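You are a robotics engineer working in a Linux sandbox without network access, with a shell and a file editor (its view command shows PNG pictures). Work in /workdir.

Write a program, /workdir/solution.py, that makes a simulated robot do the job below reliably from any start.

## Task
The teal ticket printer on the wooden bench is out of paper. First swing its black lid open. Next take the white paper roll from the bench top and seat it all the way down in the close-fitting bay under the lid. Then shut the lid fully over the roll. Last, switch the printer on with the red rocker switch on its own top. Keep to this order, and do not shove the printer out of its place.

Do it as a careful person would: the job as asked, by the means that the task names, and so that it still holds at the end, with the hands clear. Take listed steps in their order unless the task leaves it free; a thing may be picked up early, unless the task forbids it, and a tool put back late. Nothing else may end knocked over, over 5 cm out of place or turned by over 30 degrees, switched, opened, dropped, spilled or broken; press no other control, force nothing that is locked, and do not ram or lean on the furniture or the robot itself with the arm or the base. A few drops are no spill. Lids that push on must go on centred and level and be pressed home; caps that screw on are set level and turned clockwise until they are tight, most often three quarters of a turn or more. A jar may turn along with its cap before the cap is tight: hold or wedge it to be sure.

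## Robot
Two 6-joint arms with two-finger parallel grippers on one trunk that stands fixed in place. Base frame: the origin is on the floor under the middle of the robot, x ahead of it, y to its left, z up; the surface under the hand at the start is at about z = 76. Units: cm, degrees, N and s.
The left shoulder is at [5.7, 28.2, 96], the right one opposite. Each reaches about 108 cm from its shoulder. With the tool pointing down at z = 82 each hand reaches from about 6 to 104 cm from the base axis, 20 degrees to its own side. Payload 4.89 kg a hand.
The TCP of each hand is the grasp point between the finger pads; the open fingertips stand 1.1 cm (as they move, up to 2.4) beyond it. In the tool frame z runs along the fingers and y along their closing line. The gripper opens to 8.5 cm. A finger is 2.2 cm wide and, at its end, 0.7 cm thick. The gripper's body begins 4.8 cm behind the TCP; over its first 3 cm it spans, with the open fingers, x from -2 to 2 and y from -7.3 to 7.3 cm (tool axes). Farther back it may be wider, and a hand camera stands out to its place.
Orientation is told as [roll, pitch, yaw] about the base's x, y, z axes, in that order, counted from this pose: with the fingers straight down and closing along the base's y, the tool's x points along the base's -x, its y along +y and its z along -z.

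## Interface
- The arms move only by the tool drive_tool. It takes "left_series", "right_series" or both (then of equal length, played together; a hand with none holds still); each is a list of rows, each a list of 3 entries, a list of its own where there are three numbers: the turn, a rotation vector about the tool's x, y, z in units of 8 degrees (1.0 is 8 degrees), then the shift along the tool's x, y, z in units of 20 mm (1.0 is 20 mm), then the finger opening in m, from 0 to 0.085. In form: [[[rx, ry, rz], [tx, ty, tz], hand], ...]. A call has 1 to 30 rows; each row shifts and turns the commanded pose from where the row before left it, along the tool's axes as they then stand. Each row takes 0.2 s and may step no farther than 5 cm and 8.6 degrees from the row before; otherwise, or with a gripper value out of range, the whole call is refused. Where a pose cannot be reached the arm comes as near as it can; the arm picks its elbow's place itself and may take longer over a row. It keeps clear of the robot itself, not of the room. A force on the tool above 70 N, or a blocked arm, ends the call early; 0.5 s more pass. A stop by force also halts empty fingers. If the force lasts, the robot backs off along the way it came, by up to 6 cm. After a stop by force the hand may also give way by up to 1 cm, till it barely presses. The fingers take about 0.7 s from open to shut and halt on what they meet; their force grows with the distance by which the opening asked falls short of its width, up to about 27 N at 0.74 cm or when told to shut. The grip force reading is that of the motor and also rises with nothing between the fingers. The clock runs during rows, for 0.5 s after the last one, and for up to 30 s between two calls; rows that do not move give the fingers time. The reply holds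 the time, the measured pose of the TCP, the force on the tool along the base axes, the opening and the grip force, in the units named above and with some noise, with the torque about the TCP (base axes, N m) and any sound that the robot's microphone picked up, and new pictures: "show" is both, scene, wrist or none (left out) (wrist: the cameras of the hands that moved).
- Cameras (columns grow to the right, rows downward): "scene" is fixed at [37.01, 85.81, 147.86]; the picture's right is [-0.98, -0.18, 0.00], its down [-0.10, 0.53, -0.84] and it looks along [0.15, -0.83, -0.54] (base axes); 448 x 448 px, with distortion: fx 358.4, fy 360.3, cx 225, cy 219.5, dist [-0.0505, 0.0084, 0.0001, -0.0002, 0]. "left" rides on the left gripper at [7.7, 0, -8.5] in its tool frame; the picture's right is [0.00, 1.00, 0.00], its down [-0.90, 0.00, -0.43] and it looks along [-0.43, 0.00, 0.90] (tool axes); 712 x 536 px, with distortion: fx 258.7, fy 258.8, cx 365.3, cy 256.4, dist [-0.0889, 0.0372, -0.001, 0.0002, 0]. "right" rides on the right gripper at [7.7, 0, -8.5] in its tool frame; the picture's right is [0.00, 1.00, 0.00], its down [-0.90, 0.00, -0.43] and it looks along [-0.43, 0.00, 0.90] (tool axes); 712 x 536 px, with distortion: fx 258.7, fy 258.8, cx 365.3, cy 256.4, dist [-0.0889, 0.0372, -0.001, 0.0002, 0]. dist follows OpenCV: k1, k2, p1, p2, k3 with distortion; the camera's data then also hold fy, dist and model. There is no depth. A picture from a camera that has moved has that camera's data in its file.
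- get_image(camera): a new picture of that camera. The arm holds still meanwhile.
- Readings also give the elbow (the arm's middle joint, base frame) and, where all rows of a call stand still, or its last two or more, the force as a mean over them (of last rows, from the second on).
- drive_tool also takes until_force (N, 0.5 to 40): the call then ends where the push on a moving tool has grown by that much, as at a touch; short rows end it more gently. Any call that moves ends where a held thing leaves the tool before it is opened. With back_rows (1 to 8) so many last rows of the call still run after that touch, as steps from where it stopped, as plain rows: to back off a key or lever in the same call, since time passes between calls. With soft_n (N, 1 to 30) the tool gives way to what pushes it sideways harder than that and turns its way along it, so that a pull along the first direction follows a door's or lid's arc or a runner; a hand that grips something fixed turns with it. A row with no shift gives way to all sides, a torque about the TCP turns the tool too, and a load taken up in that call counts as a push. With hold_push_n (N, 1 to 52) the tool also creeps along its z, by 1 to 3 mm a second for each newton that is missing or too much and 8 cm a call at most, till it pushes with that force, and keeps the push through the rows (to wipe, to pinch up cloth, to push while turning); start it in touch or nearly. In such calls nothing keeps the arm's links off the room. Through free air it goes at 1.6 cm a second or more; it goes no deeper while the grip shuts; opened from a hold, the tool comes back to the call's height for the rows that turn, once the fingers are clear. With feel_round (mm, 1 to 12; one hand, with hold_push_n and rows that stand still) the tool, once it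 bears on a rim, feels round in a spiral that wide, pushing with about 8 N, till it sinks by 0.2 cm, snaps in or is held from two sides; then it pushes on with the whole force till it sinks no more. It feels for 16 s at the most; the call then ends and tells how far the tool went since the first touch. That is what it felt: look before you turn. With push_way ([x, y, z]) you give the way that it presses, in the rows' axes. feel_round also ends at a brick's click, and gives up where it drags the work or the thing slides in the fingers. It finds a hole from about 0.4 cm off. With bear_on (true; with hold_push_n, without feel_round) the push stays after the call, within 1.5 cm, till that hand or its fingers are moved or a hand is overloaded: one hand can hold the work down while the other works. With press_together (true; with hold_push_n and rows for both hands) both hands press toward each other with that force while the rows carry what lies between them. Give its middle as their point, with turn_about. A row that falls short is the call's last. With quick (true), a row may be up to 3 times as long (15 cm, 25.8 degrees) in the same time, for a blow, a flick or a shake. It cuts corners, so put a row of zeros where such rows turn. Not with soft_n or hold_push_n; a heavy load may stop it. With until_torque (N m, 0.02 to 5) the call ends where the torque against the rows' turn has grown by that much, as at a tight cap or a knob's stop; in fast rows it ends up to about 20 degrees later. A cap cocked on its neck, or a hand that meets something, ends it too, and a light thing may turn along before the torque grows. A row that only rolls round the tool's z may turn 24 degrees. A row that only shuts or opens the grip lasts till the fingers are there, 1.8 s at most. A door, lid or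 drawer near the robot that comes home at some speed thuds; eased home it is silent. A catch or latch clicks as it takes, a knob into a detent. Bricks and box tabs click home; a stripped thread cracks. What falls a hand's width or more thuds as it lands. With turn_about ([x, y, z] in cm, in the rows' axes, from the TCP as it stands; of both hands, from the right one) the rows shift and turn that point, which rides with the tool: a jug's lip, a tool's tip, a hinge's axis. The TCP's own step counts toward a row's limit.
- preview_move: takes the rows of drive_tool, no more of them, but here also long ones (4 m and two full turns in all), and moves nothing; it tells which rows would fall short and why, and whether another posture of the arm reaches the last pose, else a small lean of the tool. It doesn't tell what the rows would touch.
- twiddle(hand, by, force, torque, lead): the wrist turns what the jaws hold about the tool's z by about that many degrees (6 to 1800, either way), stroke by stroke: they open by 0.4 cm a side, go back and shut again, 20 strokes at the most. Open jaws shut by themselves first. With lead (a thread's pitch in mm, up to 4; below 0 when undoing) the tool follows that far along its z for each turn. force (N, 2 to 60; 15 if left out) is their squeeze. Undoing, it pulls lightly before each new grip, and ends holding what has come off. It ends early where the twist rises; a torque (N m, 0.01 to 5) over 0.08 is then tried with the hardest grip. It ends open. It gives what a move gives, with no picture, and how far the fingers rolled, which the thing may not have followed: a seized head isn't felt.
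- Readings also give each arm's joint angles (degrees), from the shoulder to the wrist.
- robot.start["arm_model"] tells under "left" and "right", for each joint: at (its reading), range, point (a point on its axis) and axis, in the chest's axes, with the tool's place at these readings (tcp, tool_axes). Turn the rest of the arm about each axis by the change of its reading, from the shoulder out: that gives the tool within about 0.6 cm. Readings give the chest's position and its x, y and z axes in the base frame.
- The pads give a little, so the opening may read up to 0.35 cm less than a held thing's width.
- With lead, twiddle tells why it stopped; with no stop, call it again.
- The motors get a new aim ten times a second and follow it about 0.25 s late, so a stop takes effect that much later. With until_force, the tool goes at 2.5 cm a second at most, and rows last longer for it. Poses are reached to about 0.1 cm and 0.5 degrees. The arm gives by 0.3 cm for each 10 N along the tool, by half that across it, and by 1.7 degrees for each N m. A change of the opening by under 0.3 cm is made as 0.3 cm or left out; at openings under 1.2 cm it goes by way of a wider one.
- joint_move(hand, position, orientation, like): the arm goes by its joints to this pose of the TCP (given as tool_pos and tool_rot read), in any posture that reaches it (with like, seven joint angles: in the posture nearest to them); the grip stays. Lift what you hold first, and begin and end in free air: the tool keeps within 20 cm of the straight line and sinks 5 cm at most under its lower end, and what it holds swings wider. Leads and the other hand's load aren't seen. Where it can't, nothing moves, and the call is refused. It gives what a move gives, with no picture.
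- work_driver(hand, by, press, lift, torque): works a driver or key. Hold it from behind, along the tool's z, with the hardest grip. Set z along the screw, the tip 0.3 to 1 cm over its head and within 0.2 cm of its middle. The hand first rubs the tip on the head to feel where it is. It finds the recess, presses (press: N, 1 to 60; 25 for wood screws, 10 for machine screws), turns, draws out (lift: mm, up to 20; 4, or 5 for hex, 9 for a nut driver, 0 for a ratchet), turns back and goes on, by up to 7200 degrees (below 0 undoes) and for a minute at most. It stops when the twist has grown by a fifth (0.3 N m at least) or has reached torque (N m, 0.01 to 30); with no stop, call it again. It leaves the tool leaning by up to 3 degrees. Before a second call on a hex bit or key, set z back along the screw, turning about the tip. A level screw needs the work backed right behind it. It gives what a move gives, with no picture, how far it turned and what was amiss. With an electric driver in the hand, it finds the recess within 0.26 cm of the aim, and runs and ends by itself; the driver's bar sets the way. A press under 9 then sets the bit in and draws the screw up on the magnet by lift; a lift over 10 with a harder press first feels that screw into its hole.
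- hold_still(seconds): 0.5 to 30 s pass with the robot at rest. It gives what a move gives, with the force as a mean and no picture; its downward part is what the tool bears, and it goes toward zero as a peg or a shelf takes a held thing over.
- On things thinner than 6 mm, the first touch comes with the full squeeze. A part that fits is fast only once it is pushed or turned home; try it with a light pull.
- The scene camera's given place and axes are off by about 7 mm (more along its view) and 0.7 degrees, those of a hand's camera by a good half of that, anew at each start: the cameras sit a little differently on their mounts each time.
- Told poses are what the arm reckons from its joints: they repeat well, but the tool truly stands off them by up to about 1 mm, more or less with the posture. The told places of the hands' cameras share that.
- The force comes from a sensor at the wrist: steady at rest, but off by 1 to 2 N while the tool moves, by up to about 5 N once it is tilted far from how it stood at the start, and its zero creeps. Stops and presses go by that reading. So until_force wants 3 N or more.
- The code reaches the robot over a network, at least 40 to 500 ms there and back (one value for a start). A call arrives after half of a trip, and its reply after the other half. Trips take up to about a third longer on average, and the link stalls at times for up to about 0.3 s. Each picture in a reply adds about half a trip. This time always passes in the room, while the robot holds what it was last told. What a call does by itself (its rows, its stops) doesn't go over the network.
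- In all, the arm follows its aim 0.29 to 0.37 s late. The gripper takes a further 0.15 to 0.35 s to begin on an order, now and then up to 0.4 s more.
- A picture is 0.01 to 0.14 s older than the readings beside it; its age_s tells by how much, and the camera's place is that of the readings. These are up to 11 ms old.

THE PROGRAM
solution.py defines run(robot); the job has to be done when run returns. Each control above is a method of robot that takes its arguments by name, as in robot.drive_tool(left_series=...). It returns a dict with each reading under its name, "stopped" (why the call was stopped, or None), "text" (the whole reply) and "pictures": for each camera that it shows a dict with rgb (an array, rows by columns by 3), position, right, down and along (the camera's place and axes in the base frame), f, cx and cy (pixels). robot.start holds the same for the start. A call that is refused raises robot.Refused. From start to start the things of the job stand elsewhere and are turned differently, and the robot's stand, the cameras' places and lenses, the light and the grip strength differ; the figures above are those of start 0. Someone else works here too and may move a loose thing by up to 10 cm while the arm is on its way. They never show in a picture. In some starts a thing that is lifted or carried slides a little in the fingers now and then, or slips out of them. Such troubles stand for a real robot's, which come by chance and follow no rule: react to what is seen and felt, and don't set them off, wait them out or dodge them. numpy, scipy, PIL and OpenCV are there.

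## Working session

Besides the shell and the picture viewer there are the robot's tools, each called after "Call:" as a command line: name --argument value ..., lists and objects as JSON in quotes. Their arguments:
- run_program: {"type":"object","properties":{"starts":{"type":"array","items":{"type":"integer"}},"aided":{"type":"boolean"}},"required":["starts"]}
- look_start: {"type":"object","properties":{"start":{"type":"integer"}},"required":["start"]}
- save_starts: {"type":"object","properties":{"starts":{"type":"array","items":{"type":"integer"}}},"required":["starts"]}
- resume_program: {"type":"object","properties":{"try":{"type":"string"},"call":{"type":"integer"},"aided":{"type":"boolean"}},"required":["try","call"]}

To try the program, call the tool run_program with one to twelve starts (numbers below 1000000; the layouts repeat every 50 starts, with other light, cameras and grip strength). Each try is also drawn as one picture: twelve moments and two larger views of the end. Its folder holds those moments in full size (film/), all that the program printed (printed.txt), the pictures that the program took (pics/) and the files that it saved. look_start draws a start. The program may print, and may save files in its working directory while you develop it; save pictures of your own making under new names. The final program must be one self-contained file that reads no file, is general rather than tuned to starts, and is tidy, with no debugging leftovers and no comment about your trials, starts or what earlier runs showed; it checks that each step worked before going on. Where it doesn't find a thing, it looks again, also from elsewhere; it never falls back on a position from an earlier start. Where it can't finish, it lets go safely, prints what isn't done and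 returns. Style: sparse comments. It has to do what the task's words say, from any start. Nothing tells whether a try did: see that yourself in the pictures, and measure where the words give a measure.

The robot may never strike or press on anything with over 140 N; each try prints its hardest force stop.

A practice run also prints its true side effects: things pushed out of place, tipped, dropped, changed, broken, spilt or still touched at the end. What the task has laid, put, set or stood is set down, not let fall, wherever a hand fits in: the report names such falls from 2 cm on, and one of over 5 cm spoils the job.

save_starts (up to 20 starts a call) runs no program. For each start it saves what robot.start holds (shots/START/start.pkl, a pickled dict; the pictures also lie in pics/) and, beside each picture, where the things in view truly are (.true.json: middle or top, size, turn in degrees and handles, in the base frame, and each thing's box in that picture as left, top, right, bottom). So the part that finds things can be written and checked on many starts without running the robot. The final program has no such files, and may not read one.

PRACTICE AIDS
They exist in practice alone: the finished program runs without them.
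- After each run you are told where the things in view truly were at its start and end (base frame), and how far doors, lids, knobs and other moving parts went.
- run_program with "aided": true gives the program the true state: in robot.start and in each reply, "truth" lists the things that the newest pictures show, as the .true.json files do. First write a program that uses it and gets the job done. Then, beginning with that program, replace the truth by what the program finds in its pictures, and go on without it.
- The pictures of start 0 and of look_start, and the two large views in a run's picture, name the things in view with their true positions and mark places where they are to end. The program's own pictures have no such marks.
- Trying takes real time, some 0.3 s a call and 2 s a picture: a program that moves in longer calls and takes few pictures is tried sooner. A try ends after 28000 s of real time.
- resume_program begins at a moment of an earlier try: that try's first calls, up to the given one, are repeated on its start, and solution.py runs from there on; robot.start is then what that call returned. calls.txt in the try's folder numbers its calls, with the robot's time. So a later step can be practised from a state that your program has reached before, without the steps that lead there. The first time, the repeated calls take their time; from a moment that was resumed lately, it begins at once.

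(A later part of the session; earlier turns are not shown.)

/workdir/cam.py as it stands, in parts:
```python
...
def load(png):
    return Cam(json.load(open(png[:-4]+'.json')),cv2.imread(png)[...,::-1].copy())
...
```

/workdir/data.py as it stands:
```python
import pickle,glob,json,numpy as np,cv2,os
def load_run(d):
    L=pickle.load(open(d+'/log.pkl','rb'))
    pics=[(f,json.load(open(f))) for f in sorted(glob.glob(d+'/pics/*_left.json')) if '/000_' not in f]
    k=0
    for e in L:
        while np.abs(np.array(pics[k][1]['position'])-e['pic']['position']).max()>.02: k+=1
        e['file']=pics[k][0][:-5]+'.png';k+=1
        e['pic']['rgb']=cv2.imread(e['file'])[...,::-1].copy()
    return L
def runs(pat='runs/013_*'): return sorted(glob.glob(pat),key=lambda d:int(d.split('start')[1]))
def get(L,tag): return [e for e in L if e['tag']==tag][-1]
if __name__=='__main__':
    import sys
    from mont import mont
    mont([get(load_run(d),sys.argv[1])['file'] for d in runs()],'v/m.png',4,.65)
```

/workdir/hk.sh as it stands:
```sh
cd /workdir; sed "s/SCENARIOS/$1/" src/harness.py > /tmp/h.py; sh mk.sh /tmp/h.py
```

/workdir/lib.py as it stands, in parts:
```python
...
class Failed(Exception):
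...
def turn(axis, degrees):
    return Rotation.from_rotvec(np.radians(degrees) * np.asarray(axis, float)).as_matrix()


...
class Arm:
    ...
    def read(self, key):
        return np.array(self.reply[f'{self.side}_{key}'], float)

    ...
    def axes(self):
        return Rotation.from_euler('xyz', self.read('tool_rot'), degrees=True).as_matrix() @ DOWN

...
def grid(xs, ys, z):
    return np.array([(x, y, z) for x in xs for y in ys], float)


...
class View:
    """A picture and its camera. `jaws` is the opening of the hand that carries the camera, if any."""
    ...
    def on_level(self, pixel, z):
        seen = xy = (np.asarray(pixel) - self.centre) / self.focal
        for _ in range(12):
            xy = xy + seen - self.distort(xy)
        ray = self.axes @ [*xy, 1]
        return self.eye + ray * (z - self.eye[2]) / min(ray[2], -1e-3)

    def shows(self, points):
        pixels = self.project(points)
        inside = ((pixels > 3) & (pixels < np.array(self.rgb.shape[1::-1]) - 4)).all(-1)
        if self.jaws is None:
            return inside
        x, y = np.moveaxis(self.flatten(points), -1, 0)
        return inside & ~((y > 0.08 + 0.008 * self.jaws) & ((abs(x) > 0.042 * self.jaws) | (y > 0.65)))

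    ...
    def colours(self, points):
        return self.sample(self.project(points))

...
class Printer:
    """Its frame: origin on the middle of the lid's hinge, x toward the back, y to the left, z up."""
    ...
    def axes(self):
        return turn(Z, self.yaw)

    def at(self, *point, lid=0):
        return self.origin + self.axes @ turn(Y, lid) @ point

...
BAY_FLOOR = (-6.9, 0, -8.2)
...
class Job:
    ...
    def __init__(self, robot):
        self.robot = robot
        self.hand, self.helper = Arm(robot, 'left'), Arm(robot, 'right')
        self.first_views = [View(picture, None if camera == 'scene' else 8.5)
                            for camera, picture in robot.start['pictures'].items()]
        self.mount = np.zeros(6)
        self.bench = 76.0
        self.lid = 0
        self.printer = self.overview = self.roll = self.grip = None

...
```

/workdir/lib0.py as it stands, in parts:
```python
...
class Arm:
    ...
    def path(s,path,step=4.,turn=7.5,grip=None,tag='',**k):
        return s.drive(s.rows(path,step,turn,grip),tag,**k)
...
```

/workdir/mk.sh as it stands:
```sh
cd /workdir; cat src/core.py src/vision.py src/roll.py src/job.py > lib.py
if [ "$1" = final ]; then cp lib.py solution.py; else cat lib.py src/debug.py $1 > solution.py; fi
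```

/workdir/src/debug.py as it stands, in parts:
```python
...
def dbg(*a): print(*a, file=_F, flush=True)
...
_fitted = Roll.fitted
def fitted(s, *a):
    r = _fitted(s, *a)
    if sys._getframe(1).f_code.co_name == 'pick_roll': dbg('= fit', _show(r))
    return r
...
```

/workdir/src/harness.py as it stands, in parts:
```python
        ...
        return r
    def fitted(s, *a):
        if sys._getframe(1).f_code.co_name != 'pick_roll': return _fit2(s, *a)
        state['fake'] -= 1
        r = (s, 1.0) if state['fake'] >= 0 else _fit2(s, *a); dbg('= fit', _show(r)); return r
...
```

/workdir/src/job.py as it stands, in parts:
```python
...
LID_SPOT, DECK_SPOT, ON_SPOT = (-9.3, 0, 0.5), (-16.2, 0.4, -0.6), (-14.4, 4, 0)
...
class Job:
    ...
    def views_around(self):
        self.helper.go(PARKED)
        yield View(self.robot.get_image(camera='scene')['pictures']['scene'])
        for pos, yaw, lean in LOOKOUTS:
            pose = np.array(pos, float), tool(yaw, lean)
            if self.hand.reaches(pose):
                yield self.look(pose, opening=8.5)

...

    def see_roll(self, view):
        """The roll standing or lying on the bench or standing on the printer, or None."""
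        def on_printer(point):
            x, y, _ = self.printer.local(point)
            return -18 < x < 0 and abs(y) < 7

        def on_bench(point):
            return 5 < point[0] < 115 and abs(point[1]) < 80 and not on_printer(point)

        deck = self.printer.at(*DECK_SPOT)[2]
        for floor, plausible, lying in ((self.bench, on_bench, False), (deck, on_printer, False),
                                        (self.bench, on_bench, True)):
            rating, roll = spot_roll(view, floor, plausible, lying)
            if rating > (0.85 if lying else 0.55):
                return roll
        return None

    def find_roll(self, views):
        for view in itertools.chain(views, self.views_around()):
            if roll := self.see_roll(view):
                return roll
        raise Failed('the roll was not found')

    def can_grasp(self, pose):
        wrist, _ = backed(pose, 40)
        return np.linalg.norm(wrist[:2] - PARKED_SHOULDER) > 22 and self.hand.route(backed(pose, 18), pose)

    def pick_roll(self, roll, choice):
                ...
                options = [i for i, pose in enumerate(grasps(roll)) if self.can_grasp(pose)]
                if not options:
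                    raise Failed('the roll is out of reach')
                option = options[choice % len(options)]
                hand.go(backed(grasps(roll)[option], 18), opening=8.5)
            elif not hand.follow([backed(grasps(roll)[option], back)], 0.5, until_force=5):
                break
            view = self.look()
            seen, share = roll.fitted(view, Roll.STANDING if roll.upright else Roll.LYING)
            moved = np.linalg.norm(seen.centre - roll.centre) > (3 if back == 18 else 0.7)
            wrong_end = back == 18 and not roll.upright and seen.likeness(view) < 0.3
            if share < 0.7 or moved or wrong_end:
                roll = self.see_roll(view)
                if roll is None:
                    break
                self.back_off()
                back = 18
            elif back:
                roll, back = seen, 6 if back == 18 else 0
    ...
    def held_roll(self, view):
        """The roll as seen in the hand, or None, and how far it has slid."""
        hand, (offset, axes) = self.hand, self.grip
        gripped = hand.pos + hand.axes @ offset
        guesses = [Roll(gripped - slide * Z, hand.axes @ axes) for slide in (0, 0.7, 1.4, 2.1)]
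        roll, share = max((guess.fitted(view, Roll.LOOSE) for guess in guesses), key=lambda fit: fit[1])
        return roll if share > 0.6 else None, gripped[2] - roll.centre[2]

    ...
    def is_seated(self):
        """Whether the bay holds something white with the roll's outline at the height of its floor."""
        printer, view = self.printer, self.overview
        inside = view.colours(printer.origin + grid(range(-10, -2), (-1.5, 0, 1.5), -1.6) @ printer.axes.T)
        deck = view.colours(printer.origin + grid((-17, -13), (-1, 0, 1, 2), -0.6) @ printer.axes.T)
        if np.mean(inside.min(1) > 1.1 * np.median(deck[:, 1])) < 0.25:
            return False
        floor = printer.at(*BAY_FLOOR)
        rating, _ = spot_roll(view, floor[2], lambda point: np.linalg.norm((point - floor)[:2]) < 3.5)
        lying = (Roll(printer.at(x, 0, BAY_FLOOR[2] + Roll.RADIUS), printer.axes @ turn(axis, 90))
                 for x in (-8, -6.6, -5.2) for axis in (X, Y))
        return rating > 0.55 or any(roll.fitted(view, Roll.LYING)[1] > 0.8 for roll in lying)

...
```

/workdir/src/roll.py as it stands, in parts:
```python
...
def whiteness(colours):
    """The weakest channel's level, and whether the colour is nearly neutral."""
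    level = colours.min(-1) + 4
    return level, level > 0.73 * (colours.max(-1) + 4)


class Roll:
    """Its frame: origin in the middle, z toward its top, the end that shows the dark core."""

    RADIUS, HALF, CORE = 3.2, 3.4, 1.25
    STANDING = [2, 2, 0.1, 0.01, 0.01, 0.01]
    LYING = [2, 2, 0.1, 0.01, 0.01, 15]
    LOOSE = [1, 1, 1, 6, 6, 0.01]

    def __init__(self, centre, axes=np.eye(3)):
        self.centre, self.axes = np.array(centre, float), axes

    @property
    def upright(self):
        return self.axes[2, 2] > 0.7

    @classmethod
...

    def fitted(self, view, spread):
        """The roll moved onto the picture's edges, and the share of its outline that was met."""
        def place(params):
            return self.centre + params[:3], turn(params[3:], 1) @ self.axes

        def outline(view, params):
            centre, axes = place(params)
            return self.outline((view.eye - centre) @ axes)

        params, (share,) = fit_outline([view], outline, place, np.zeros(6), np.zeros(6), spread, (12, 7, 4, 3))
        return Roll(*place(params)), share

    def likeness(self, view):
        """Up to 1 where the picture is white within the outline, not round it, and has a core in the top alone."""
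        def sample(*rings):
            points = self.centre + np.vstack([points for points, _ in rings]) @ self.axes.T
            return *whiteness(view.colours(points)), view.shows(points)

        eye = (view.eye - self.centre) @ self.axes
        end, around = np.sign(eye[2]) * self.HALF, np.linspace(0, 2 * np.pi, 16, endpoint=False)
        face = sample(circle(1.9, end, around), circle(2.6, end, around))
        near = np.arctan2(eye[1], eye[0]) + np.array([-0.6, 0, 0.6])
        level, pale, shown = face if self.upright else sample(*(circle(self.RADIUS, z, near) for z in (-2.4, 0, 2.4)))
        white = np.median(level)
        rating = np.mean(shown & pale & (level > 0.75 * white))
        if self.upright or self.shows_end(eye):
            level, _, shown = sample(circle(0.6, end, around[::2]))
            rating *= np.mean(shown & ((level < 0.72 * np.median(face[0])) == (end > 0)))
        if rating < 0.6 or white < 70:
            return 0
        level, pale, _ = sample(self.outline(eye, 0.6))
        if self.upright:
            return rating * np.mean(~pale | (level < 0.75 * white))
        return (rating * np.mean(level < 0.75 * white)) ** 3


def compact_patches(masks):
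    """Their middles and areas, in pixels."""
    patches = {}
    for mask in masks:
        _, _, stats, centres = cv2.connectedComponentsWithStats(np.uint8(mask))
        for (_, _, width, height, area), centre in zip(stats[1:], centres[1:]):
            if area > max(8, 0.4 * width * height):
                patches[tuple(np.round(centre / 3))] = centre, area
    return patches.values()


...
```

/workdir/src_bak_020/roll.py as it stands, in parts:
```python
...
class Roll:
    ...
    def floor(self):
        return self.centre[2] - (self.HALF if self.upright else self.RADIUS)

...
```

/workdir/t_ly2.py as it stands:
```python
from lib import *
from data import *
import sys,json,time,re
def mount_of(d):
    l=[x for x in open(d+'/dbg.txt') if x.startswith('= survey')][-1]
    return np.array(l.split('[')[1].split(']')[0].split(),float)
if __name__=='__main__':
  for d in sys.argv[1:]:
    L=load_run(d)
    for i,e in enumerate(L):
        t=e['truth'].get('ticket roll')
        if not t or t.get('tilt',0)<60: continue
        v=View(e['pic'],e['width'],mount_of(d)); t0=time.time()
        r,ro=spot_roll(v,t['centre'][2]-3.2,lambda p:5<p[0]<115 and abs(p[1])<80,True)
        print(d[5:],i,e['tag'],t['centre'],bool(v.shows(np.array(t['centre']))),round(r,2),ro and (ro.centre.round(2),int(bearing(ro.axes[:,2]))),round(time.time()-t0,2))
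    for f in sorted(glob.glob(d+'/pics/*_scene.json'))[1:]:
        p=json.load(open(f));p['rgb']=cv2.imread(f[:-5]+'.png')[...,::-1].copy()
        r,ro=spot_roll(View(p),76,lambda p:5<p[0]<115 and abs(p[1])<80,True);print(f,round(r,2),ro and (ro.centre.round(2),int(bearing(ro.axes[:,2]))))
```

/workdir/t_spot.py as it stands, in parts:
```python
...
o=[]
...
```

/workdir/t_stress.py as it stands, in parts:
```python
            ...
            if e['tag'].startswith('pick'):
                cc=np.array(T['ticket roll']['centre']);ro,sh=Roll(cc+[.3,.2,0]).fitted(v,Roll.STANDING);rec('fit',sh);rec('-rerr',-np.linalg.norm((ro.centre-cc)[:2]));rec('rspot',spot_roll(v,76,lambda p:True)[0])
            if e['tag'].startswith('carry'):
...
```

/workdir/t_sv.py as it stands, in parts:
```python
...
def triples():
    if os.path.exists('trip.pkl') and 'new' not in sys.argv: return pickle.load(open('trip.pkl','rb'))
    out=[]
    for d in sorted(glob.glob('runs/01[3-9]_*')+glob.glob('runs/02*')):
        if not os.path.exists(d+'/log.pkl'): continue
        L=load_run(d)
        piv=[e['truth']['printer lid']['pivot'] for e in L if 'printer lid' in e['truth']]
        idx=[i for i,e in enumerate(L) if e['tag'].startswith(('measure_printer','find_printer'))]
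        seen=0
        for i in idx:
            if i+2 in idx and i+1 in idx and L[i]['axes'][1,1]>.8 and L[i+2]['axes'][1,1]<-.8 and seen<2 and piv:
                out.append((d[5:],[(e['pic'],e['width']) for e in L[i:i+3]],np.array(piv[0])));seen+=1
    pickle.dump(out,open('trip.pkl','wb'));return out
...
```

```bash
cd /workdir && python - <<'E'
s=open('src/roll.py').read()
a=s.index('def compact_patches')
s=s[:a]+'''def standing_guesses(view, floor):
    """A standing roll for each dark patch with about the core's size."""
    level, patches = view.rgb.min(-1), {}
    for limit in range(50, 230, 15):
        _, _, stats, centres = cv2.connectedComponentsWithStats(np.uint8(level < limit))
        for (_, _, width, height, area), centre in zip(stats[1:], centres[1:]):
            if area > max(8, 0.4 * width * height):
                patches[tuple(np.round(centre / 3))] = centre, area
    for centre, area in patches.values():
        top = view.on_level(centre, floor + 2 * Roll.HALF)
        if 0.4 < area * (np.linalg.norm(top - view.eye) / view.focal[0]) ** 2 < 16:
            yield Roll(top - Roll.HALF * Z)


def lying_guesses(view, floor):
    """Lying rolls of all headings for each white patch with about the roll's width."""
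    (level, pale), tried = whiteness(view.rgb), []
    for limit in range(90, 230, 30):
        depth = cv2.distanceTransform(np.uint8(pale & (level > limit)), cv2.DIST_L2, 5)
        peaks = (depth > 5) & (depth >= cv2.dilate(depth, np.ones((15, 15))))
        for column, row in cv2.connectedComponentsWithStats(np.uint8(peaks))[3][1:]:
            middle = view.on_level((column, row), floor + Roll.RADIUS)
            radius = depth[round(row), round(column)] * (middle - view.eye) @ view.axes[:, 2] / view.focal[0]
            if 2.3 < radius < 4.2 and all(np.linalg.norm(middle - other) > 0.6 for other in tried):
                tried.append(middle)
                yield from (Roll(middle, turn(Z, heading) @ turn(Y, 90)) for heading in range(0, 360, 20))


def spot_roll(view, guesses, plausible):
    """The guess that the picture bears out best, fitted, with a rating up to 1."""
    rated = [(guess.likeness(view), guess) for guess in guesses if plausible(guess.centre)]
    best = 0, None
    for likeness, guess in sorted(rated, key=rating_of, reverse=True)[:30]:
        if likeness > 0.3:
            roll, share = guess.fitted(view)
            best = max(best, (share * np.sqrt(roll.likeness(view)), roll), key=rating_of)
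    return best
'''
s=s.replace('''        if self.upright:
            return rating * np.mean(~pale | (level < 0.75 * white))
        return (rating * np.mean(level < 0.75 * white)) ** 3
''','''        return rating * np.mean((level < 0.75 * white) | (~pale & self.upright))
''')
s=s.replace('''    STANDING = [2, 2, 0.1, 0.01, 0.01, 0.01]
    LYING = [2, 2, 0.1, 0.01, 0.01, 15]
    LOOSE = [1, 1, 1, 6, 6, 0.01]
''','')
s=s.replace('''    def fitted(self, view, spread):
        """The roll moved onto the picture's edges, and the share of its outline that was met."""
''','''    def fitted(self, view, held=False):
        """The roll moved onto the picture's edges, and the share of its outline that was met."""
        spread = [1, 1, 1, 6, 6, 0.01] if held else [2, 2, 0.1, 0.01, 0.01, 0.01 if self.upright else 15]

''')
open('src/roll.py','w').write(s)
s=open('src/job.py').read()
a=s.index('        deck = self.printer.at(*DECK_SPOT)[2]'); b=s.index('    def find_roll')
s=s[:a]+'''        for floor, plausible in ((self.bench, on_bench), (self.printer.at(*DECK_SPOT)[2], on_printer)):
            rating, roll = spot_roll(view, standing_guesses(view, floor), plausible)
            if rating > 0.55:
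                return roll
        if view.jaws is None:  # from the far scene camera, flat white things pass for a lying roll
            return None
        rating, roll = spot_roll(view, lying_guesses(view, self.bench), on_bench)
        return roll if rating > 0.8 else None

'''+s[b:]
s=s.replace("roll.fitted(view, Roll.STANDING if roll.upright else Roll.LYING)","roll.fitted(view)")
s=s.replace("guess.fitted(view, Roll.LOOSE) for guess in guesses), key=lambda fit: fit[1])","guess.fitted(view, held=True) for guess in guesses), key=lambda fit: fit[1])")
s=s.replace("rating, _ = spot_roll(view, floor[2], lambda point: np.linalg.norm((point - floor)[:2]) < 3.5)","rating, _ = spot_roll(view, standing_guesses(view, floor[2]), lambda at: np.linalg.norm((at - floor)[:2]) < 3.5)")
s=s.replace("roll.fitted(view, Roll.LYING)[1]","roll.fitted(view)[1]")
open('src/job.py','w').write(s)
for f in ('src/debug.py','src/harness.py'):
    s=open(f).read().replace("def fitted(s, *a):","def fitted(s, *a, **k):").replace("_fitted(s, *a)","_fitted(s, *a, **k)").replace("_fit2(s, *a)","_fit2(s, *a, **k)");open(f,'w').write(s)
for f in ('t_spot.py','t_stress.py'):
    s=open(f).read().replace("spot_roll(v,76,","spot_roll(v,standing_guesses(v,76),");open(f,'w').write(s)
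E
sh mk.sh; cat > t_ly4.py <<'E'
from t_ly2 import *
from multiprocessing import Pool
import pickle
cv2.setNumThreads(1)
ok=lambda p:5<p[0]<115 and abs(p[1])<80
def do(d):
    L=load_run(d);o=[]
    for i,e in enumerate(L):
        t=e['truth'].get('ticket roll')
        if not t or t.get('tilt',0)<60 or t['centre'][2]>80 or e['pos'][2]<90: continue
        v=View(e['pic'],e['width'],mount_of(d));c=np.array(t['centre']);t0=time.time();r,ro=spot_roll(v,lying_guesses(v,76),ok)
        o.append((round(float(r),2),d[5:]+f'#{i}',bool(v.shows(c+4.7*np.array([X,-X,Y,-Y])).all()),ro is not None and bool(np.linalg.norm(ro.centre-c)<.8),round(time.time()-t0,1)))
    return o
def st(s):
    S=pickle.load(open(f'shots/{s}/start.pkl','rb'));T={t['name']:t for f in glob.glob(f'shots/{s}/pics/*.true.json') for t in json.load(open(f))['things']};o=[]
    for k in('left','right'):
        v=View(S['pictures'][k],8.5);r,ro=spot_roll(v,lying_guesses(v,76),ok)
        o.append((round(float(r),2),f'{s}{k[0]}',ro and round(float(np.linalg.norm(ro.centre-T['ticket roll']['centre'])))))
    return o
if __name__=='__main__':
    P=Pool(2);O=sum(P.map(do,sorted(glob.glob('runs/02[0-3]_*'))),[])
    print('full',sorted(o for o in O if o[2])[:8]);print('false',sorted(o for o in O if not o[3])[::-1][:6]);print(max(o[4] for o in O))
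    print(sorted(sum(P.map(st,range(40)),[]))[::-1][:10])
E
OMP_NUM_THREADS=1 python t_ly4.py; python t_spot.py | sed -n 3,4p
```

```text
full [(0.46, '023_start100#11', True, False, 0.6), (0.52, '023_start100#10', True, False, 0.5), (0.65, '022_start88#11', True, False, 0.4), (0.66, '023_start101#14', True, False, 0.7), (0.82, '022_start87#19', True, True, 1.0), (0.83, '022_start88#20', True, True, 0.7), (0.84, '022_start87#15', True, True, 0.5), (0.85, '022_start85#13', True, True, 0.6)]
false [(0.78, '022_start83#19', False, False, 0.8), (0.66, '023_start101#14', True, False, 0.7), (0.65, '022_start88#11', True, False, 0.4), (0.63, '022_start87#21', False, False, 0.7), (0.63, '022_start87#20', False, False, 0.7), (0.62, '022_start88#21', False, False, 0.8)]
1.0
[(0.83, '28l', 0), (0.83, '22r', 83), (0.82, '12l', 26), (0.81, '2r', 19), (0.8, '35r', 27), (0.8, '31r', 16), (0.8, '20r', 17), (0.79, '8l', 23), (0.79, '5l', 21), (0.79, '39l', 25)]
roll 0.6:134 0.81:167 0.82:117 0.86:2 0.86:33 0.86:122 0.87:1 0.88:108 0.89:133 0.91:39 
false 0.3:39r 0.21:157l 0.2:13l
```

```bash
cd /workdir && python - <<'E'
s=open('src/job.py').read()
s=s.replace('''    def see_roll(self, view):
        """The roll standing or lying on the bench or standing on the printer, or None."""''','''    def see_roll(self, view, lying_rating=0.9):
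        """The roll standing or lying on the bench or standing on the printer, or None."""''')
s=s.replace("return roll if rating > 0.8 else None","return roll if rating > lying_rating else None")
a=s.index('    def find_roll'); b=s.index('    def can_grasp')
s=s[:a]+'''    def find_roll(self, views):
        fresh, again = itertools.tee(itertools.chain(views, self.views_around()))
        for views, lying_rating in ((fresh, 0.9), (again, 0.8)):
            for view in views:
                if roll := self.see_roll(view, lying_rating):
                    return roll
        raise Failed('the roll was not found')

'''+s[b:]
s=s.replace("seen.likeness(view) < 0.3","seen.likeness(view) < 0.5")
open('src/job.py','w').write(s)
E
sh hk.sh lay,lay,drop1,drop2,move1,move2; python -c "import solution"; rm -f dbg.txt; cat summ.py
```

```text
import sys,glob,re
for d in sorted(glob.glob(f'runs/{sys.argv[1]}_*'),key=lambda d:int(d.split('start')[1])):
    t=open(d+'/dbg.txt').read()
    g=lambda p:','.join(re.findall(p,t))
    print(d[9:],g(r'SCEN (.*)'),'pop',g(r'= pull_catch (\d+)'),'ang',g(r'= inspect (\d+)'),'fit',g(r'= fit .*, (\S+)\)'),'|',g(r'= (?:pick|fetch|seat)_roll (.)'),'slide',g(r'= held_roll .*, (\S+)\)'),'touch',g(r'= touch (\S+)'),'F',g(r'press<.* (\d+) TOUCH'),'|',g(r"heard: (?!click')([^']*)"),g(r'(stopped.{60})'),'TB' if 'Traceback' in t else '')
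```

Call:
run_program --starts '[103,104,106,107,108,109,110,111]' --aided true

```text
start 103: the program ran to its end; ended at 274 s after 195 calls; force stops 0; side effects: none; picture: runs/024_start103/film.png
truly, at the start (base frame, cm): printer lid middle [88.8, 24.6, 85.4], turned to -0.0 degrees (shut 0.0, open 100.0); ticket roll middle [27.8, -27.0, 79.4], turned 117.0 degrees; printer switch middle [79.0, 26.1, 85.0], turned to 9.0 degrees (shut 9.0, open -9.0); rubber stamp middle [67.0, -14.5, 79.9], turned 0.0 degrees; print key middle [80.9, 19.4, 84.9], slid to -0.0 (shut 0.0, open 0.2); stock card middle [52.5, -10.0, 76.0], turned -87.0 degrees; small glitter penguin middle [34.1, -40.0, 88.6], turned -90.0 degrees; ink pad middle [65.0, -3.0, 76.8], turned -90.0 degrees
truly, at the end (base frame, cm): printer lid middle [88.8, 24.7, 85.4], turned to -0.0 degrees (shut 0.0, open 100.0); printer switch middle [79.1, 26.1, 85.0], turned to -9.0 degrees (shut 9.0, open -9.0); print key middle [80.9, 19.4, 84.9], slid to -0.0 (shut 0.0, open 0.2); ticket printer middle [84.7, 23.5, 80.4], turned -75.0 degrees; ticket printer plug middle [108.8, 23.5, 90.0], turned -90.0 degrees; ticket printer cord middle [102.4, 23.0, 80.8]; data cable middle [90.4, 42.3, 76.5]; turntable switch middle [76.9, -3.0, 78.8], turned to 9.0 degrees (shut 9.0, open -9.0); turntable plate middle [90.0, -3.0, 80.0], turned to -0.0 degrees (shut 0.0, open 360.0); display turntable middle [87.5, -3.0, 77.7], turned -90.0 degrees; ink pad middle [65.0, -3.0, 76.8], turned -90.0 degrees; price checker plug middle [108.8, 51.0, 90.0], turned -90.0 degrees; price checker switch middle [99.2, 55.5, 80.7], turned to 9.0 degrees (shut 9.0, open -9.0)
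truly, parts that move: printer lid turns from 0 (shut) to 100 (open) degrees: -0 at the start, -0 to 100 on the way, -0 at the end; printer switch turns from 9 (shut) to -9 (open) degrees: 9 at the start, -9 to 9 on the way, -9 at the end; print key slides from 0 (shut) to 2 (open) mm: -0 at the start, -0 to -0 on the way, -0 at the end; turntable switch turns from 9 (shut) to -9 (open) degrees: 9 at the start, 9 to 9 on the way, 9 at the end; turntable plate turns from 0 (shut) to 360 (open) degrees: -0 at the start, -0 to -0 on the way, -0 at the end; price checker switch turns from 9 (shut) to -9 (open) degrees: 9 at the start, 9 to 9 on the way, 9 at the end; right cupboard door turns from 0 (shut) to 100 (open) degrees: 0 at the start, 0 to 0 on the way, 0 at the end
The roll is seated, the lid shut and the printer on.

start 104: the program ran to its end; ended at 283 s after 190 calls; force stops 0; side effects: none; picture: runs/024_start104/film.png
truly, at the start (base frame, cm): printer lid middle [93.8, 14.6, 85.4], turned to -0.0 degrees (shut 0.0, open 100.0); ticket roll middle [30.5, -12.2, 79.4], turned 111.0 degrees; printer switch middle [84.0, 16.1, 85.0], turned to 9.0 degrees (shut 9.0, open -9.0)
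truly, at the end (base frame, cm): printer lid middle [93.8, 14.6, 85.4], turned to -0.0 degrees (shut 0.0, open 100.0); ticket roll middle [93.0, 14.4, 80.6], turned 22.0 degrees; printer switch middle [84.1, 16.1, 85.0], turned to -9.0 degrees (shut 9.0, open -9.0); print key middle [85.9, 9.4, 84.9], slid to -0.0 (shut 0.0, open 0.2); ticket printer middle [89.7, 13.5, 80.4], turned -75.0 degrees; ticket printer plug middle [113.8, 13.5, 90.0], turned -90.0 degrees; ticket printer cord middle [107.4, 13.0, 80.9]; data cable middle [95.4, 32.3, 76.5]; turntable switch middle [81.9, -13.0, 78.8], turned to 9.0 degrees (shut 9.0, open -9.0); turntable plate middle [95.0, -13.0, 80.0], turned to -0.0 degrees (shut 0.0, open 360.0); display turntable middle [92.5, -13.0, 77.7], turned -90.0 degrees; ink pad middle [70.0, -13.0, 76.8], turned -90.0 degrees; price checker plug middle [113.8, 41.0, 90.0], turned -90.0 degrees; price checker switch middle [104.2, 45.5, 80.7], turned to 9.0 degrees (shut 9.0, open -9.0)
truly, parts that move: printer lid turns from 0 (shut) to 100 (open) degrees: -0 at the start, -0 to 98.8 on the way, -0 at the end; printer switch turns from 9 (shut) to -9 (open) degrees: 9 at the start, -9 to 9 on the way, -9 at the end; print key slides from 0 (shut) to 2 (open) mm: -0 at the start, -0 to -0 on the way, -0 at the end; turntable switch turns from 9 (shut) to -9 (open) degrees: 9 at the start, 9 to 9 on the way, 9 at the end; turntable plate turns from 0 (shut) to 360 (open) degrees: -0 at the start, -0 to -0 on the way, -0 at the end; price checker switch turns from 9 (shut) to -9 (open) degrees: 9 at the start, 9 to 9 on the way, 9 at the end; left cupboard door turns from 0 (shut) to 100 (open) degrees: 0 at the start, 0 to 0 on the way,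 0 at the end
The roll is seated, the lid shut and the printer on.

start 106: the program ran to its end; ended at 193 s after 143 calls; force stops 0; side effects: none; picture: runs/024_start106/film.png
truly, at the start (base frame, cm): printer lid middle [88.8, 19.6, 85.4], turned to -0.0 degrees (shut 0.0, open 100.0); ticket roll middle [40.6, 2.4, 79.4], turned 16.0 degrees; printer switch middle [79.0, 21.1, 85.0], turned to 9.0 degrees (shut 9.0, open -9.0); stock card middle [52.5, -15.0, 76.0], turned -87.0 degrees; rubber stamp middle [67.0, -19.5, 79.9], turned 0.0 degrees; ink pad middle [65.0, -8.0, 76.8], turned -90.0 degrees; turntable switch middle [76.9, -8.0, 78.8], turned to 9.0 degrees (shut 9.0, open -9.0); small glitter penguin middle [34.1, -45.0, 88.6], turned -90.0 degrees
truly, at the end (base frame, cm): printer lid middle [88.7, 19.6, 85.4], turned to -0.0 degrees (shut 0.0, open 100.0); ticket roll middle [87.9, 19.4, 80.6], turned -11.0 degrees; printer switch middle [79.0, 21.1, 85.0], turned to -9.0 degrees (shut 9.0, open -9.0); print key middle [80.8, 14.3, 84.9], slid to -0.0 (shut 0.0, open 0.2); ticket printer middle [84.6, 18.5, 80.4], turned -75.0 degrees; ticket printer plug middle [108.8, 18.5, 90.0], turned -90.0 degrees; ticket printer cord middle [102.4, 18.0, 80.9]; data cable middle [90.4, 37.3, 76.5]; turntable switch middle [76.9, -8.0, 78.8], turned to 9.0 degrees (shut 9.0, open -9.0); turntable plate middle [90.0, -8.0, 80.0], turned to -0.0 degrees (shut 0.0, open 360.0); display turntable middle [87.5, -8.0, 77.7], turned -90.0 degrees; ink pad middle [65.0, -8.0, 76.8], turned -90.0 degrees; price checker plug middle [108.8, 46.0, 90.0], turned -90.0 degrees; price checker switch middle [99.2, 50.5, 80.7],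 turned to 9.0 degrees (shut 9.0, open -9.0)
truly, parts that move: printer lid turns from 0 (shut) to 100 (open) degrees: -0 at the start, -0 to 100 on the way, -0 at the end; printer switch turns from 9 (shut) to -9 (open) degrees: 9 at the start, -9 to 9 on the way, -9 at the end; turntable switch turns from 9 (shut) to -9 (open) degrees: 9 at the start, 9 to 9 on the way, 9 at the end; print key slides from 0 (shut) to 2 (open) mm: -0 at the start, -0 to -0 on the way, -0 at the end; turntable plate turns from 0 (shut) to 360 (open) degrees: -0 at the start, -0 to -0 on the way, -0 at the end; price checker switch turns from 9 (shut) to -9 (open) degrees: 9 at the start, 9 to 9 on the way, 9 at the end
The roll is seated, the lid shut and the printer on.

start 107: the program ran to its end; ended at 218 s after 141 calls; force stops 0; side effects: none; picture: runs/024_start107/film.png
truly, at the start (base frame, cm): printer lid middle [88.8, 19.6, 85.4], turned to -0.0 degrees (shut 0.0, open 100.0); ticket roll middle [38.1, -28.5, 79.4], turned 51.0 degrees; printer switch middle [79.0, 21.1, 85.0], turned to 9.0 degrees (shut 9.0, open -9.0); stock card middle [52.5, -15.0, 76.0], turned -87.0 degrees; ink pad middle [65.0, -8.0, 76.8], turned -90.0 degrees; rubber stamp middle [67.0, -19.5, 79.9], turned 0.0 degrees
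truly, at the end (base frame, cm): printer lid middle [88.9, 19.7, 85.4], turned to -0.0 degrees (shut 0.0, open 100.0); ticket roll middle [88.2, 19.5, 80.6], turned 41.0 degrees; printer switch middle [79.2, 21.2, 85.0], turned to -9.0 degrees (shut 9.0, open -9.0); print key middle [81.0, 14.4, 84.9], slid to -0.0 (shut 0.0, open 0.2); ticket printer middle [84.7, 18.5, 80.4], turned -75.0 degrees; ticket printer plug middle [108.8, 18.5, 90.0], turned -90.0 degrees; ticket printer cord middle [102.5, 18.0, 80.8]; data cable middle [90.4, 37.3, 76.5]; turntable switch middle [76.9, -8.0, 78.8], turned to 9.0 degrees (shut 9.0, open -9.0); turntable plate middle [90.0, -8.0, 80.0], turned to -0.0 degrees (shut 0.0, open 360.0); display turntable middle [87.5, -8.0, 77.7], turned -90.0 degrees; ink pad middle [65.0, -8.0, 76.8], turned -90.0 degrees; price checker plug middle [108.8, 46.0, 90.0], turned -90.0 degrees; price checker switch middle [99.2, 50.5, 80.7], turned to 9.0 degrees (shut 9.0, open -9.0)
truly, parts that move: printer lid turns from 0 (shut) to 100 (open) degrees: -0 at the start, -0 to 100 on the way, -0 at the end; printer switch turns from 9 (shut) to -9 (open) degrees: 9 at the start, -9 to 9 on the way, -9 at the end; print key slides from 0 (shut) to 2 (open) mm: -0 at the start, -0 to -0 on the way, -0 at the end; turntable switch turns from 9 (shut) to -9 (open) degrees: 9 at the start, 9 to 9 on the way, 9 at the end; turntable plate turns from 0 (shut) to 360 (open) degrees: -0 at the start, -0 to -0 on the way, -0 at the end; price checker switch turns from 9 (shut) to -9 (open) degrees: 9 at the start, 9 to 9 on the way, 9 at the end
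The roll is seated, the lid shut and the printer on.

start 108: the program ran to its end; ended at 211 s after 152 calls; force stops 0; side effects: none; picture: runs/024_start108/film.png
truly, at the start (base frame, cm): printer lid middle [88.8, 14.6, 85.4], turned to -0.0 degrees (shut 0.0, open 100.0); ticket roll middle [28.4, -15.9, 79.4], turned 76.0 degrees; printer switch middle [79.0, 16.1, 85.0], turned to 9.0 degrees (shut 9.0, open -9.0); stock card middle [52.5, -20.0, 76.0], turned -87.0 degrees; rubber stamp middle [67.0, -24.5, 79.9], turned 0.0 degrees; ink pad middle [65.0, -13.0, 76.8], turned -90.0 degrees; turntable switch middle [76.9, -13.0, 78.8], turned to 9.0 degrees (shut 9.0, open -9.0)
truly, at the end (base frame, cm): printer lid middle [88.8, 14.7, 85.4], turned to -0.0 degrees (shut 0.0, open 100.0); ticket roll middle [88.1, 14.6, 80.6], turned 42.0 degrees; printer switch middle [79.1, 16.1, 85.0], turned to -9.0 degrees (shut 9.0, open -9.0); print key middle [81.0, 9.4, 84.9], slid to -0.0 (shut 0.0, open 0.2); ticket printer middle [84.7, 13.6, 80.4], turned -74.0 degrees; ticket printer plug middle [108.8, 13.5, 90.0], turned -90.0 degrees; ticket printer cord middle [102.5, 13.1, 80.8]; data cable middle [90.4, 32.4, 76.5]; turntable switch middle [76.9, -13.0, 78.8], turned to 9.0 degrees (shut 9.0, open -9.0); turntable plate middle [90.0, -13.0, 80.0], turned to -0.0 degrees (shut 0.0, open 360.0); display turntable middle [87.5, -13.0, 77.7], turned -90.0 degrees; ink pad middle [65.0, -13.0, 76.8], turned -90.0 degrees; price checker plug middle [108.8, 41.0, 90.0], turned -90.0 degrees; price checker switch middle [99.2, 45.5, 80.7], turned to 9.0 degrees (shut 9.0, open -9.0)
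truly, parts that move: printer lid turns from 0 (shut) to 100 (open) degrees: -0 at the start, -0 to 98.7 on the way, -0 at the end; printer switch turns from 9 (shut) to -9 (open) degrees: 9 at the start, -9 to 9 on the way, -9 at the end; turntable switch turns from 9 (shut) to -9 (open) degrees: 9 at the start, 9 to 9 on the way, 9 at the end; print key slides from 0 (shut) to 2 (open) mm: -0 at the start, -0 to -0 on the way, -0 at the end; turntable plate turns from 0 (shut) to 360 (open) degrees: -0 at the start, -0 to -0 on the way, -0 at the end; price checker switch turns from 9 (shut) to -9 (open) degrees: 9 at the start, 9 to 9 on the way, 9 at the end; left cupboard door turns from 0 (shut) to 100 (open) degrees: 0 at the start, 0 to 0 on the way, 0 at the end
The roll is seated, the lid shut and the printer on.

start 109: the program ran to its end; ended at 212 s after 147 calls; force stops 0; side effects: none; picture: runs/024_start109/film.png
truly, at the start (base frame, cm): printer lid middle [88.8, 14.6, 85.4], turned to -0.0 degrees (shut 0.0, open 100.0); ticket roll middle [46.3, -7.0, 79.4], turned 85.0 degrees; printer switch middle [79.0, 16.1, 85.0], turned to 9.0 degrees (shut 9.0, open -9.0); stock card middle [52.5, -20.0, 76.0], turned -87.0 degrees; rubber stamp middle [67.0, -24.5, 79.9], turned 0.0 degrees; ink pad middle [65.0, -13.0, 76.8], turned -90.0 degrees; print key middle [80.9, 9.4, 84.9], slid to -0.0 (shut 0.0, open 0.2)
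truly, at the end (base frame, cm): printer lid middle [88.9, 14.6, 85.4], turned to -0.0 degrees (shut 0.0, open 100.0); ticket roll middle [88.4, 14.4, 80.6], turned 24.0 degrees; printer switch middle [79.2, 16.2, 85.0], turned to -9.0 degrees (shut 9.0, open -9.0); print key middle [81.0, 9.4, 84.9], slid to -0.0 (shut 0.0, open 0.2); ticket printer middle [84.8, 13.5, 80.4], turned -75.0 degrees; ticket printer plug middle [108.8, 13.5, 90.0], turned -90.0 degrees; ticket printer cord middle [102.5, 12.9, 80.8]; data cable middle [90.5, 32.3, 76.5]; turntable switch middle [76.9, -13.0, 78.8], turned to 9.0 degrees (shut 9.0, open -9.0); turntable plate middle [90.0, -13.0, 80.0], turned to -0.0 degrees (shut 0.0, open 360.0); display turntable middle [87.5, -13.0, 77.7], turned -90.0 degrees; ink pad middle [65.0, -13.0, 76.8], turned -90.0 degrees; price checker plug middle [108.8, 41.0, 90.0], turned -90.0 degrees; price checker switch middle [99.2, 45.5, 80.7], turned to 9.0 degrees (shut 9.0, open -9.0)
truly, parts that move: printer lid turns from 0 (shut) to 100 (open) degrees: -0 at the start, -0 to 100 on the way, -0 at the end; printer switch turns from 9 (shut) to -9 (open) degrees: 9 at the start, -9 to 9 on the way, -9 at the end; print key slides from 0 (shut) to 2 (open) mm: -0 at the start, -0 to -0 on the way, -0 at the end; turntable switch turns from 9 (shut) to -9 (open) degrees: 9 at the start, 9 to 9 on the way, 9 at the end; turntable plate turns from 0 (shut) to 360 (open) degrees: -0 at the start, -0 to -0 on the way, -0 at the end; price checker switch turns from 9 (shut) to -9 (open) degrees: 9 at the start, 9 to 9 on the way, 9 at the end
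The roll is seated, the lid shut and the printer on.

start 110: the program ran to its end; ended at 221 s after 145 calls; force stops 0; side effects: none; picture: runs/024_start110/film.png
truly, at the start (base frame, cm): printer lid middle [88.8, 19.6, 85.4], turned to -0.0 degrees (shut 0.0, open 100.0); ticket roll middle [40.2, -15.5, 79.4], turned -59.0 degrees; printer switch middle [79.0, 21.1, 85.0], turned to 9.0 degrees (shut 9.0, open -9.0); rubber stamp middle [67.0, -19.5, 79.9], turned 0.0 degrees; stock card middle [52.5, -15.0, 76.0], turned -87.0 degrees; ink pad middle [65.0, -8.0, 76.8], turned -90.0 degrees; turntable switch middle [76.9, -8.0, 78.8], turned to 9.0 degrees (shut 9.0, open -9.0); small glitter penguin middle [34.1, -45.0, 88.6], turned -90.0 degrees
truly, at the end (base frame, cm): printer lid middle [88.8, 19.7, 85.4], turned to -0.0 degrees (shut 0.0, open 100.0); ticket roll middle [88.0, 19.3, 80.6], turned -70.0 degrees; printer switch middle [79.1, 21.1, 85.0], turned to -9.0 degrees (shut 9.0, open -9.0); print key middle [80.9, 14.4, 84.9], slid to -0.0 (shut 0.0, open 0.2); ticket printer middle [84.7, 18.5, 80.4], turned -75.0 degrees; ticket printer plug middle [108.8, 18.5, 90.0], turned -90.0 degrees; ticket printer cord middle [102.4, 18.0, 80.9]; data cable middle [90.4, 37.3, 76.5]; turntable switch middle [76.9, -8.0, 78.8], turned to 9.0 degrees (shut 9.0, open -9.0); turntable plate middle [90.0, -8.0, 80.0], turned to -0.0 degrees (shut 0.0, open 360.0); display turntable middle [87.5, -8.0, 77.7], turned -90.0 degrees; ink pad middle [65.0, -8.0, 76.8], turned -90.0 degrees; price checker plug middle [108.8, 46.0, 90.0], turned -90.0 degrees; price checker switch middle [99.2, 50.5, 80.7], turned to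 9.0 degrees (shut 9.0, open -9.0)
truly, parts that move: printer lid turns from 0 (shut) to 100 (open) degrees: -0 at the start, -0 to 99.7 on the way, -0 at the end; printer switch turns from 9 (shut) to -9 (open) degrees: 9 at the start, -9 to 9 on the way, -9 at the end; turntable switch turns from 9 (shut) to -9 (open) degrees: 9 at the start, 9 to 9 on the way, 9 at the end; print key slides from 0 (shut) to 2 (open) mm: -0 at the start, -0 to -0 on the way, -0 at the end; turntable plate turns from 0 (shut) to 360 (open) degrees: -0 at the start, -0 to -0 on the way, -0 at the end; price checker switch turns from 9 (shut) to -9 (open) degrees: 9 at the start, 9 to 9 on the way, 9 at the end
The roll is seated, the lid shut and the printer on.

start 111: the program ran to its end; ended at 223 s after 151 calls; force stops 0; side effects: none; picture: runs/024_start111/film.png
truly, at the start (base frame, cm): printer lid middle [88.8, 14.6, 85.4], turned to -0.0 degrees (shut 0.0, open 100.0); ticket roll middle [51.0, -6.6, 79.4], turned -98.0 degrees; printer roll bay top [88.4, 14.5, 77.2], turned -75.0 degrees; printer switch middle [79.0, 16.1, 85.0], turned to 9.0 degrees (shut 9.0, open -9.0); print key middle [80.9, 9.4, 84.9], slid to -0.0 (shut 0.0, open 0.2)
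truly, at the end (base frame, cm): printer lid middle [88.9, 14.7, 85.4], turned to -0.0 degrees (shut 0.0, open 100.0); ticket roll middle [88.1, 14.5, 80.6], turned -157.0 degrees; printer switch middle [79.1, 16.1, 85.0], turned to -9.0 degrees (shut 9.0, open -9.0); print key middle [81.0, 9.4, 84.9], slid to -0.0 (shut 0.0, open 0.2); ticket printer middle [84.7, 13.5, 80.4], turned -74.0 degrees; ticket printer plug middle [108.8, 13.5, 90.0], turned -90.0 degrees; ticket printer cord middle [102.5, 13.1, 80.8]; data cable middle [90.4, 32.3, 76.5]; turntable switch middle [76.9, -13.0, 78.8], turned to 9.0 degrees (shut 9.0, open -9.0); turntable plate middle [90.0, -13.0, 80.0], turned to -0.0 degrees (shut 0.0, open 360.0); display turntable middle [87.5, -13.0, 77.7], turned -90.0 degrees; ink pad middle [65.0, -13.0, 76.8], turned -90.0 degrees; price checker plug middle [108.8, 41.0, 90.0], turned -90.0 degrees; price checker switch middle [99.2, 45.5, 80.7], turned to 9.0 degrees (shut 9.0, open -9.0)
truly, parts that move: printer lid turns from 0 (shut) to 100 (open) degrees: -0 at the start, -0 to 99.3 on the way, -0 at the end; printer switch turns from 9 (shut) to -9 (open) degrees: 9 at the start, -9 to 9 on the way, -9 at the end; print key slides from 0 (shut) to 2 (open) mm: -0 at the start, -0 to -0 on the way, -0 at the end; turntable switch turns from 9 (shut) to -9 (open) degrees: 9 at the start, 9 to 9 on the way, 9 at the end; turntable plate turns from 0 (shut) to 360 (open) degrees: -0 at the start, -0 to -0 on the way, -0 at the end; price checker switch turns from 9 (shut) to -9 (open) degrees: 9 at the start, 9 to 9 on the way, 9 at the end
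The roll is seated, the lid shut and the printer on.
```

```bash
cd /workdir && python summ.py 024 && grep -l "leant\|hardest press" runs/024_*/dbg.txt; for d in runs/024_*; do python - "$d" <<'E'
import sys,pickle
L=pickle.load(open(sys.argv[1]+'/log.pkl','rb'))
t=[e['truth']['ticket roll'] for e in L if 'ticket roll' in e['truth']][-1]
print(sys.argv[1][9:],t['centre'],t['tilt'],t.get('foot_top_z'))
E
done
```

```text
start103 lay pop 3 ang 98,98,99,8,2 fit 0.24,1.00,1.00,0.98,1.00,1.00,0.98,0.97,0.98,0.81 | T,F,T,F,T,T,T slide -0.01,-0.06 touch 0.51,0.39,-0.01,-0.00,0.11,-0.13 F 6,9,12,6,9 |   
start104 lay pop 3 ang 98,98,98,8,1 fit 1.00,1.00,0.97,0.77,0.98,0.95,0.93,0.97,0.99,0.82 | T,F,T,F,T,T,T slide -0.00,0.00 touch 0.37,0.38,-0.02,-0.01,0.10,-0.11 F 6,9,6 |   
start106 move1 pop 4 ang 98,99,8,2 fit 1.00,0.12,1.00,0.98,0.95 | T,T,T slide -0.07,-0.06 touch 0.46,0.39,0.00,-0.01,0.12,-0.11 F 6,9,6,9 |   
start107 move1 pop 3 ang 99,99,9,2 fit 1.00,0.12,1.00,1.00,0.99 | T,T,T slide -0.04,-0.04 touch 0.42,0.41,-0.01,0.06,0.14,-0.09 F 6,9,6,9 |   
start108 move2 pop 4 ang 97,98,98,8,2 fit 1.00,1.00,0.11,1.00,1.00,0.98 | F,T,T,T slide -0.04,0.00 touch 0.33,0.39,-0.02,-0.00,0.10,-0.13 F 6,9,12,16,6,9 |   
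start109 move2 pop 3 ang 98,98,98,8,1 fit 1.00,1.00,1.00,0.98,0.98 | F,T,T,T slide -0.00,0.35 touch 0.40,0.38,-0.01,0.01,0.13,-0.14 F 6,9,6 |   
start110 move1 pop 5 ang 99,99,9,2 fit 1.00,0.16,1.00,1.00,0.98 | T,T,T slide -0.02,0.11 touch 0.38,0.40,-0.01,0.03,0.15,-0.14 F 6,9,12,16,6,9 |   
start111 move2 pop 4 ang 98,98,98,8,4 fit 1.00,1.00,0.99,0.99,0.98 | F,T,T,T slide 0.03,0.05 touch 0.56,0.40,-0.01,-0.00,0.15,-0.09 F 6,9,12,16,6,9 |   
start103 [88.0, 24.4, 80.6] 0 [77.2, 84.0]
start104 [93.0, 14.4, 80.6] 0 [77.2, 84.0]
start106 [87.9, 19.4, 80.6] 0 [77.2, 84.0]
start107 [88.2, 19.5, 80.6] 0 [77.2, 84.0]
start108 [88.1, 14.6, 80.6] 0 [77.2, 84.0]
start109 [88.4, 14.4, 80.6] 0 [77.2, 84.0]
start110 [88.0, 19.3, 80.6] 0 [77.2, 84.0]
start111 [88.1, 14.5, 80.6] 0 [77.2, 84.0]
```

```bash
cd /workdir && python - <<'E'
import pickle,glob,numpy as np
n=0
for d in sorted(glob.glob('runs/0*/log.pkl')):
    L=pickle.load(open(d,'rb'));n+=1
    first={};out={}
    held=False
    for e in L:
        tr=e['truth']
        if isinstance(tr,list): tr={t['name']:t for t in tr}
        for k,t in tr.items():
            if 'centre' not in t or k in('printer lid',): continue
            if k=='ticket roll' and (held or e['width']<7): held=True; continue
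            if k=='ticket roll' and e['tag'].startswith(('load_roll',)): held=True; continue
            first.setdefault(k,t['centre'])
            dd=np.linalg.norm(np.subtract(t['centre'],first[k]))
            if dd>.8: out[k]=(e['tag'],round(float(dd),1))
    if out: print(d,out)
print(n)
E
cat src/job.py | sed -n 1,45p
```

```text
57


LOOKOUTS = [((50, 20, 110), 0, 15), ((45, 10, 110), -80, 20), ((70, 15, 112), 0, 20),
            ((42, -18, 112), -70, 25), ((70, -12, 112), -30, 20), ((45, 35, 110), 50, 20)]
STANDBY = np.array([55, -15, 120.0]), tool(30, 55)
PARKED = np.array([48, -12, 156.0]), tool(20, 60)
PARKED_SHOULDER = np.array([0, -33.0])
LEFT_FLANK = np.array([6, 42, 0.0])
OPEN, AJAR = 99, 20
ROLL_LEAN, LYING_LEAN = 25, 35
LID_SPOT, DECK_SPOT, ON_SPOT = (-9.3, 0, 0.5), (-16.2, 0.4, -0.6), (-14.4, 4, 0)
BAY_FLOOR = (-6.9, 0, -8.2)


def bearing(vector):
    return np.degrees(np.arctan2(vector[1], vector[0]))


def on_fingertip(point, axes):
    """The TCP's place when the lowest corner of the shut fingers is on the point."""
    return point - axes @ [-1.1 * np.sign(axes[2, 0]), 0, 2.4]


def backed(pose, distance):
    pos, axes = pose
    return pos - distance * axes[:, 2], axes


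def grasps(roll):
    """Poses that grip the roll, the best first. A lying one is taken by its top, unless that points away."""
    outward = bearing(roll.centre - LEFT_FLANK)
    if roll.upright:
        return [(roll.centre + turn(Z, outward + swerve) @ [-0.3, 0, height], tool(outward + swerve, lean))
                for lean, height in ((ROLL_LEAN, 2.9), (45, 1.8)) for swerve in (0, 35, -35)]
    top = roll.axes[:, 2]
    ends = [top, -top] if top @ turn(Z, outward)[:, 0] < 0.3 else [-top]
    return [(roll.centre + end + 0.3 * Z, tool(bearing(-end), LYING_LEAN)) for end in ends]


class Job:
    """The left hand does the work; the right one holds the printer down while its catch is pulled open."""

    def __init__(self, robot):
        self.robot = robot
        self.hand, self.helper = Arm(robot, 'left'), Arm(robot, 'right')
```

```bash
cd /workdir && sh mk.sh && cat > t_seat.py <<'E'
from t_ly2 import *
from multiprocessing import Pool
cv2.setNumThreads(1)
def do(d):
    L=load_run(d);o=[]
    if not any(e['tag']=='inspect<load_roll' for e in L): return o
    l=[x for x in open(d+'/dbg.txt') if x.startswith('= track')][0].split('Printer[')[1].replace(']',' ').split()
    P=Printer(np.array(l[:3],float),float(l[3]));floor=P.at(*BAY_FLOOR)
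    for i,e in enumerate(L):
        if e['tag'] not in('load_roll','inspect<load_roll','inspect<open_lid'): continue
        v=View(e['pic'],e['width'],mount_of(d));t=e['truth'].get('ticket roll')
        pos=bool(t and np.linalg.norm(np.array(t['centre'])-floor)<5)
        inside=v.colours(P.origin+grid(range(-10,-2),(-1.5,0,1.5),-1.6)@P.axes.T);deck=v.colours(P.origin+grid((-17,-13),(-1,0,1,2),-.6)@P.axes.T)
        w=np.mean(inside.min(1)>1.1*np.median(deck[:,1]))
        r,_=spot_roll(v,standing_guesses(v,floor[2]),lambda at:np.linalg.norm((at-floor)[:2])<3.5)
        o.append((e['tag']=='load_roll',pos,round(float(r),2),round(float(w),2),d[5:]))
    return o
if __name__=='__main__':
    O=sum(Pool(2).map(do,[d for d in sorted(glob.glob('runs/01[4-9]_*')+glob.glob('runs/02*')) if os.path.exists(d+'/log.pkl')]),[])
    for close in(0,1):
        Ps=[o[2:] for o in O if o[0]==close and o[1]];N=[o[2:] for o in O if o[0]==close and not o[1]]
        print('close' if close else 'overview',len(Ps),len(N));print(' low rating',sorted(Ps)[:5]);print(' low white',sorted(Ps,key=lambda o:o[1])[:4]);print(' neg',sorted(N)[::-1][:2],sorted(N,key=lambda o:-o[1])[:2])
E
OMP_NUM_THREADS=1 python t_seat.py
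```

```text
overview 28 74
 low rating [(0.0, 0.75, '016_start81'), (0.86, 0.58, '024_start106'), (0.91, 0.67, '016_start78'), (0.92, 0.62, '015_start64'), (0.92, 0.67, '016_start79')]
 low white [(0.95, 0.58, '014_start2'), (0.98, 0.58, '015_start57'), (0.99, 0.58, '015_start60'), (0.94, 0.58, '015_start62')]
 neg [(0.0, 0.0, '024_start111'), (0.0, 0.0, '024_start111')] [(0.0, 0.0, '014_start19'), (0.0, 0.0, '014_start19')]
close 14 23
 low rating [(0.0, 0.5, '016_start81'), (0.77, 0.62, '024_start106'), (0.79, 0.58, '016_start82'), (0.79, 0.58, '024_start103'), (0.79, 0.58, '024_start104')]
 low white [(0.0, 0.5, '016_start81'), (0.79, 0.58, '016_start82'), (0.79, 0.58, '024_start103'), (0.79, 0.58, '024_start104')]
 neg [(0.0, 0.33, '022_start83'), (0.0, 0.08, '022_start87')] [(0.0, 0.33, '022_start83'), (0.0, 0.08, '022_start87')]
```

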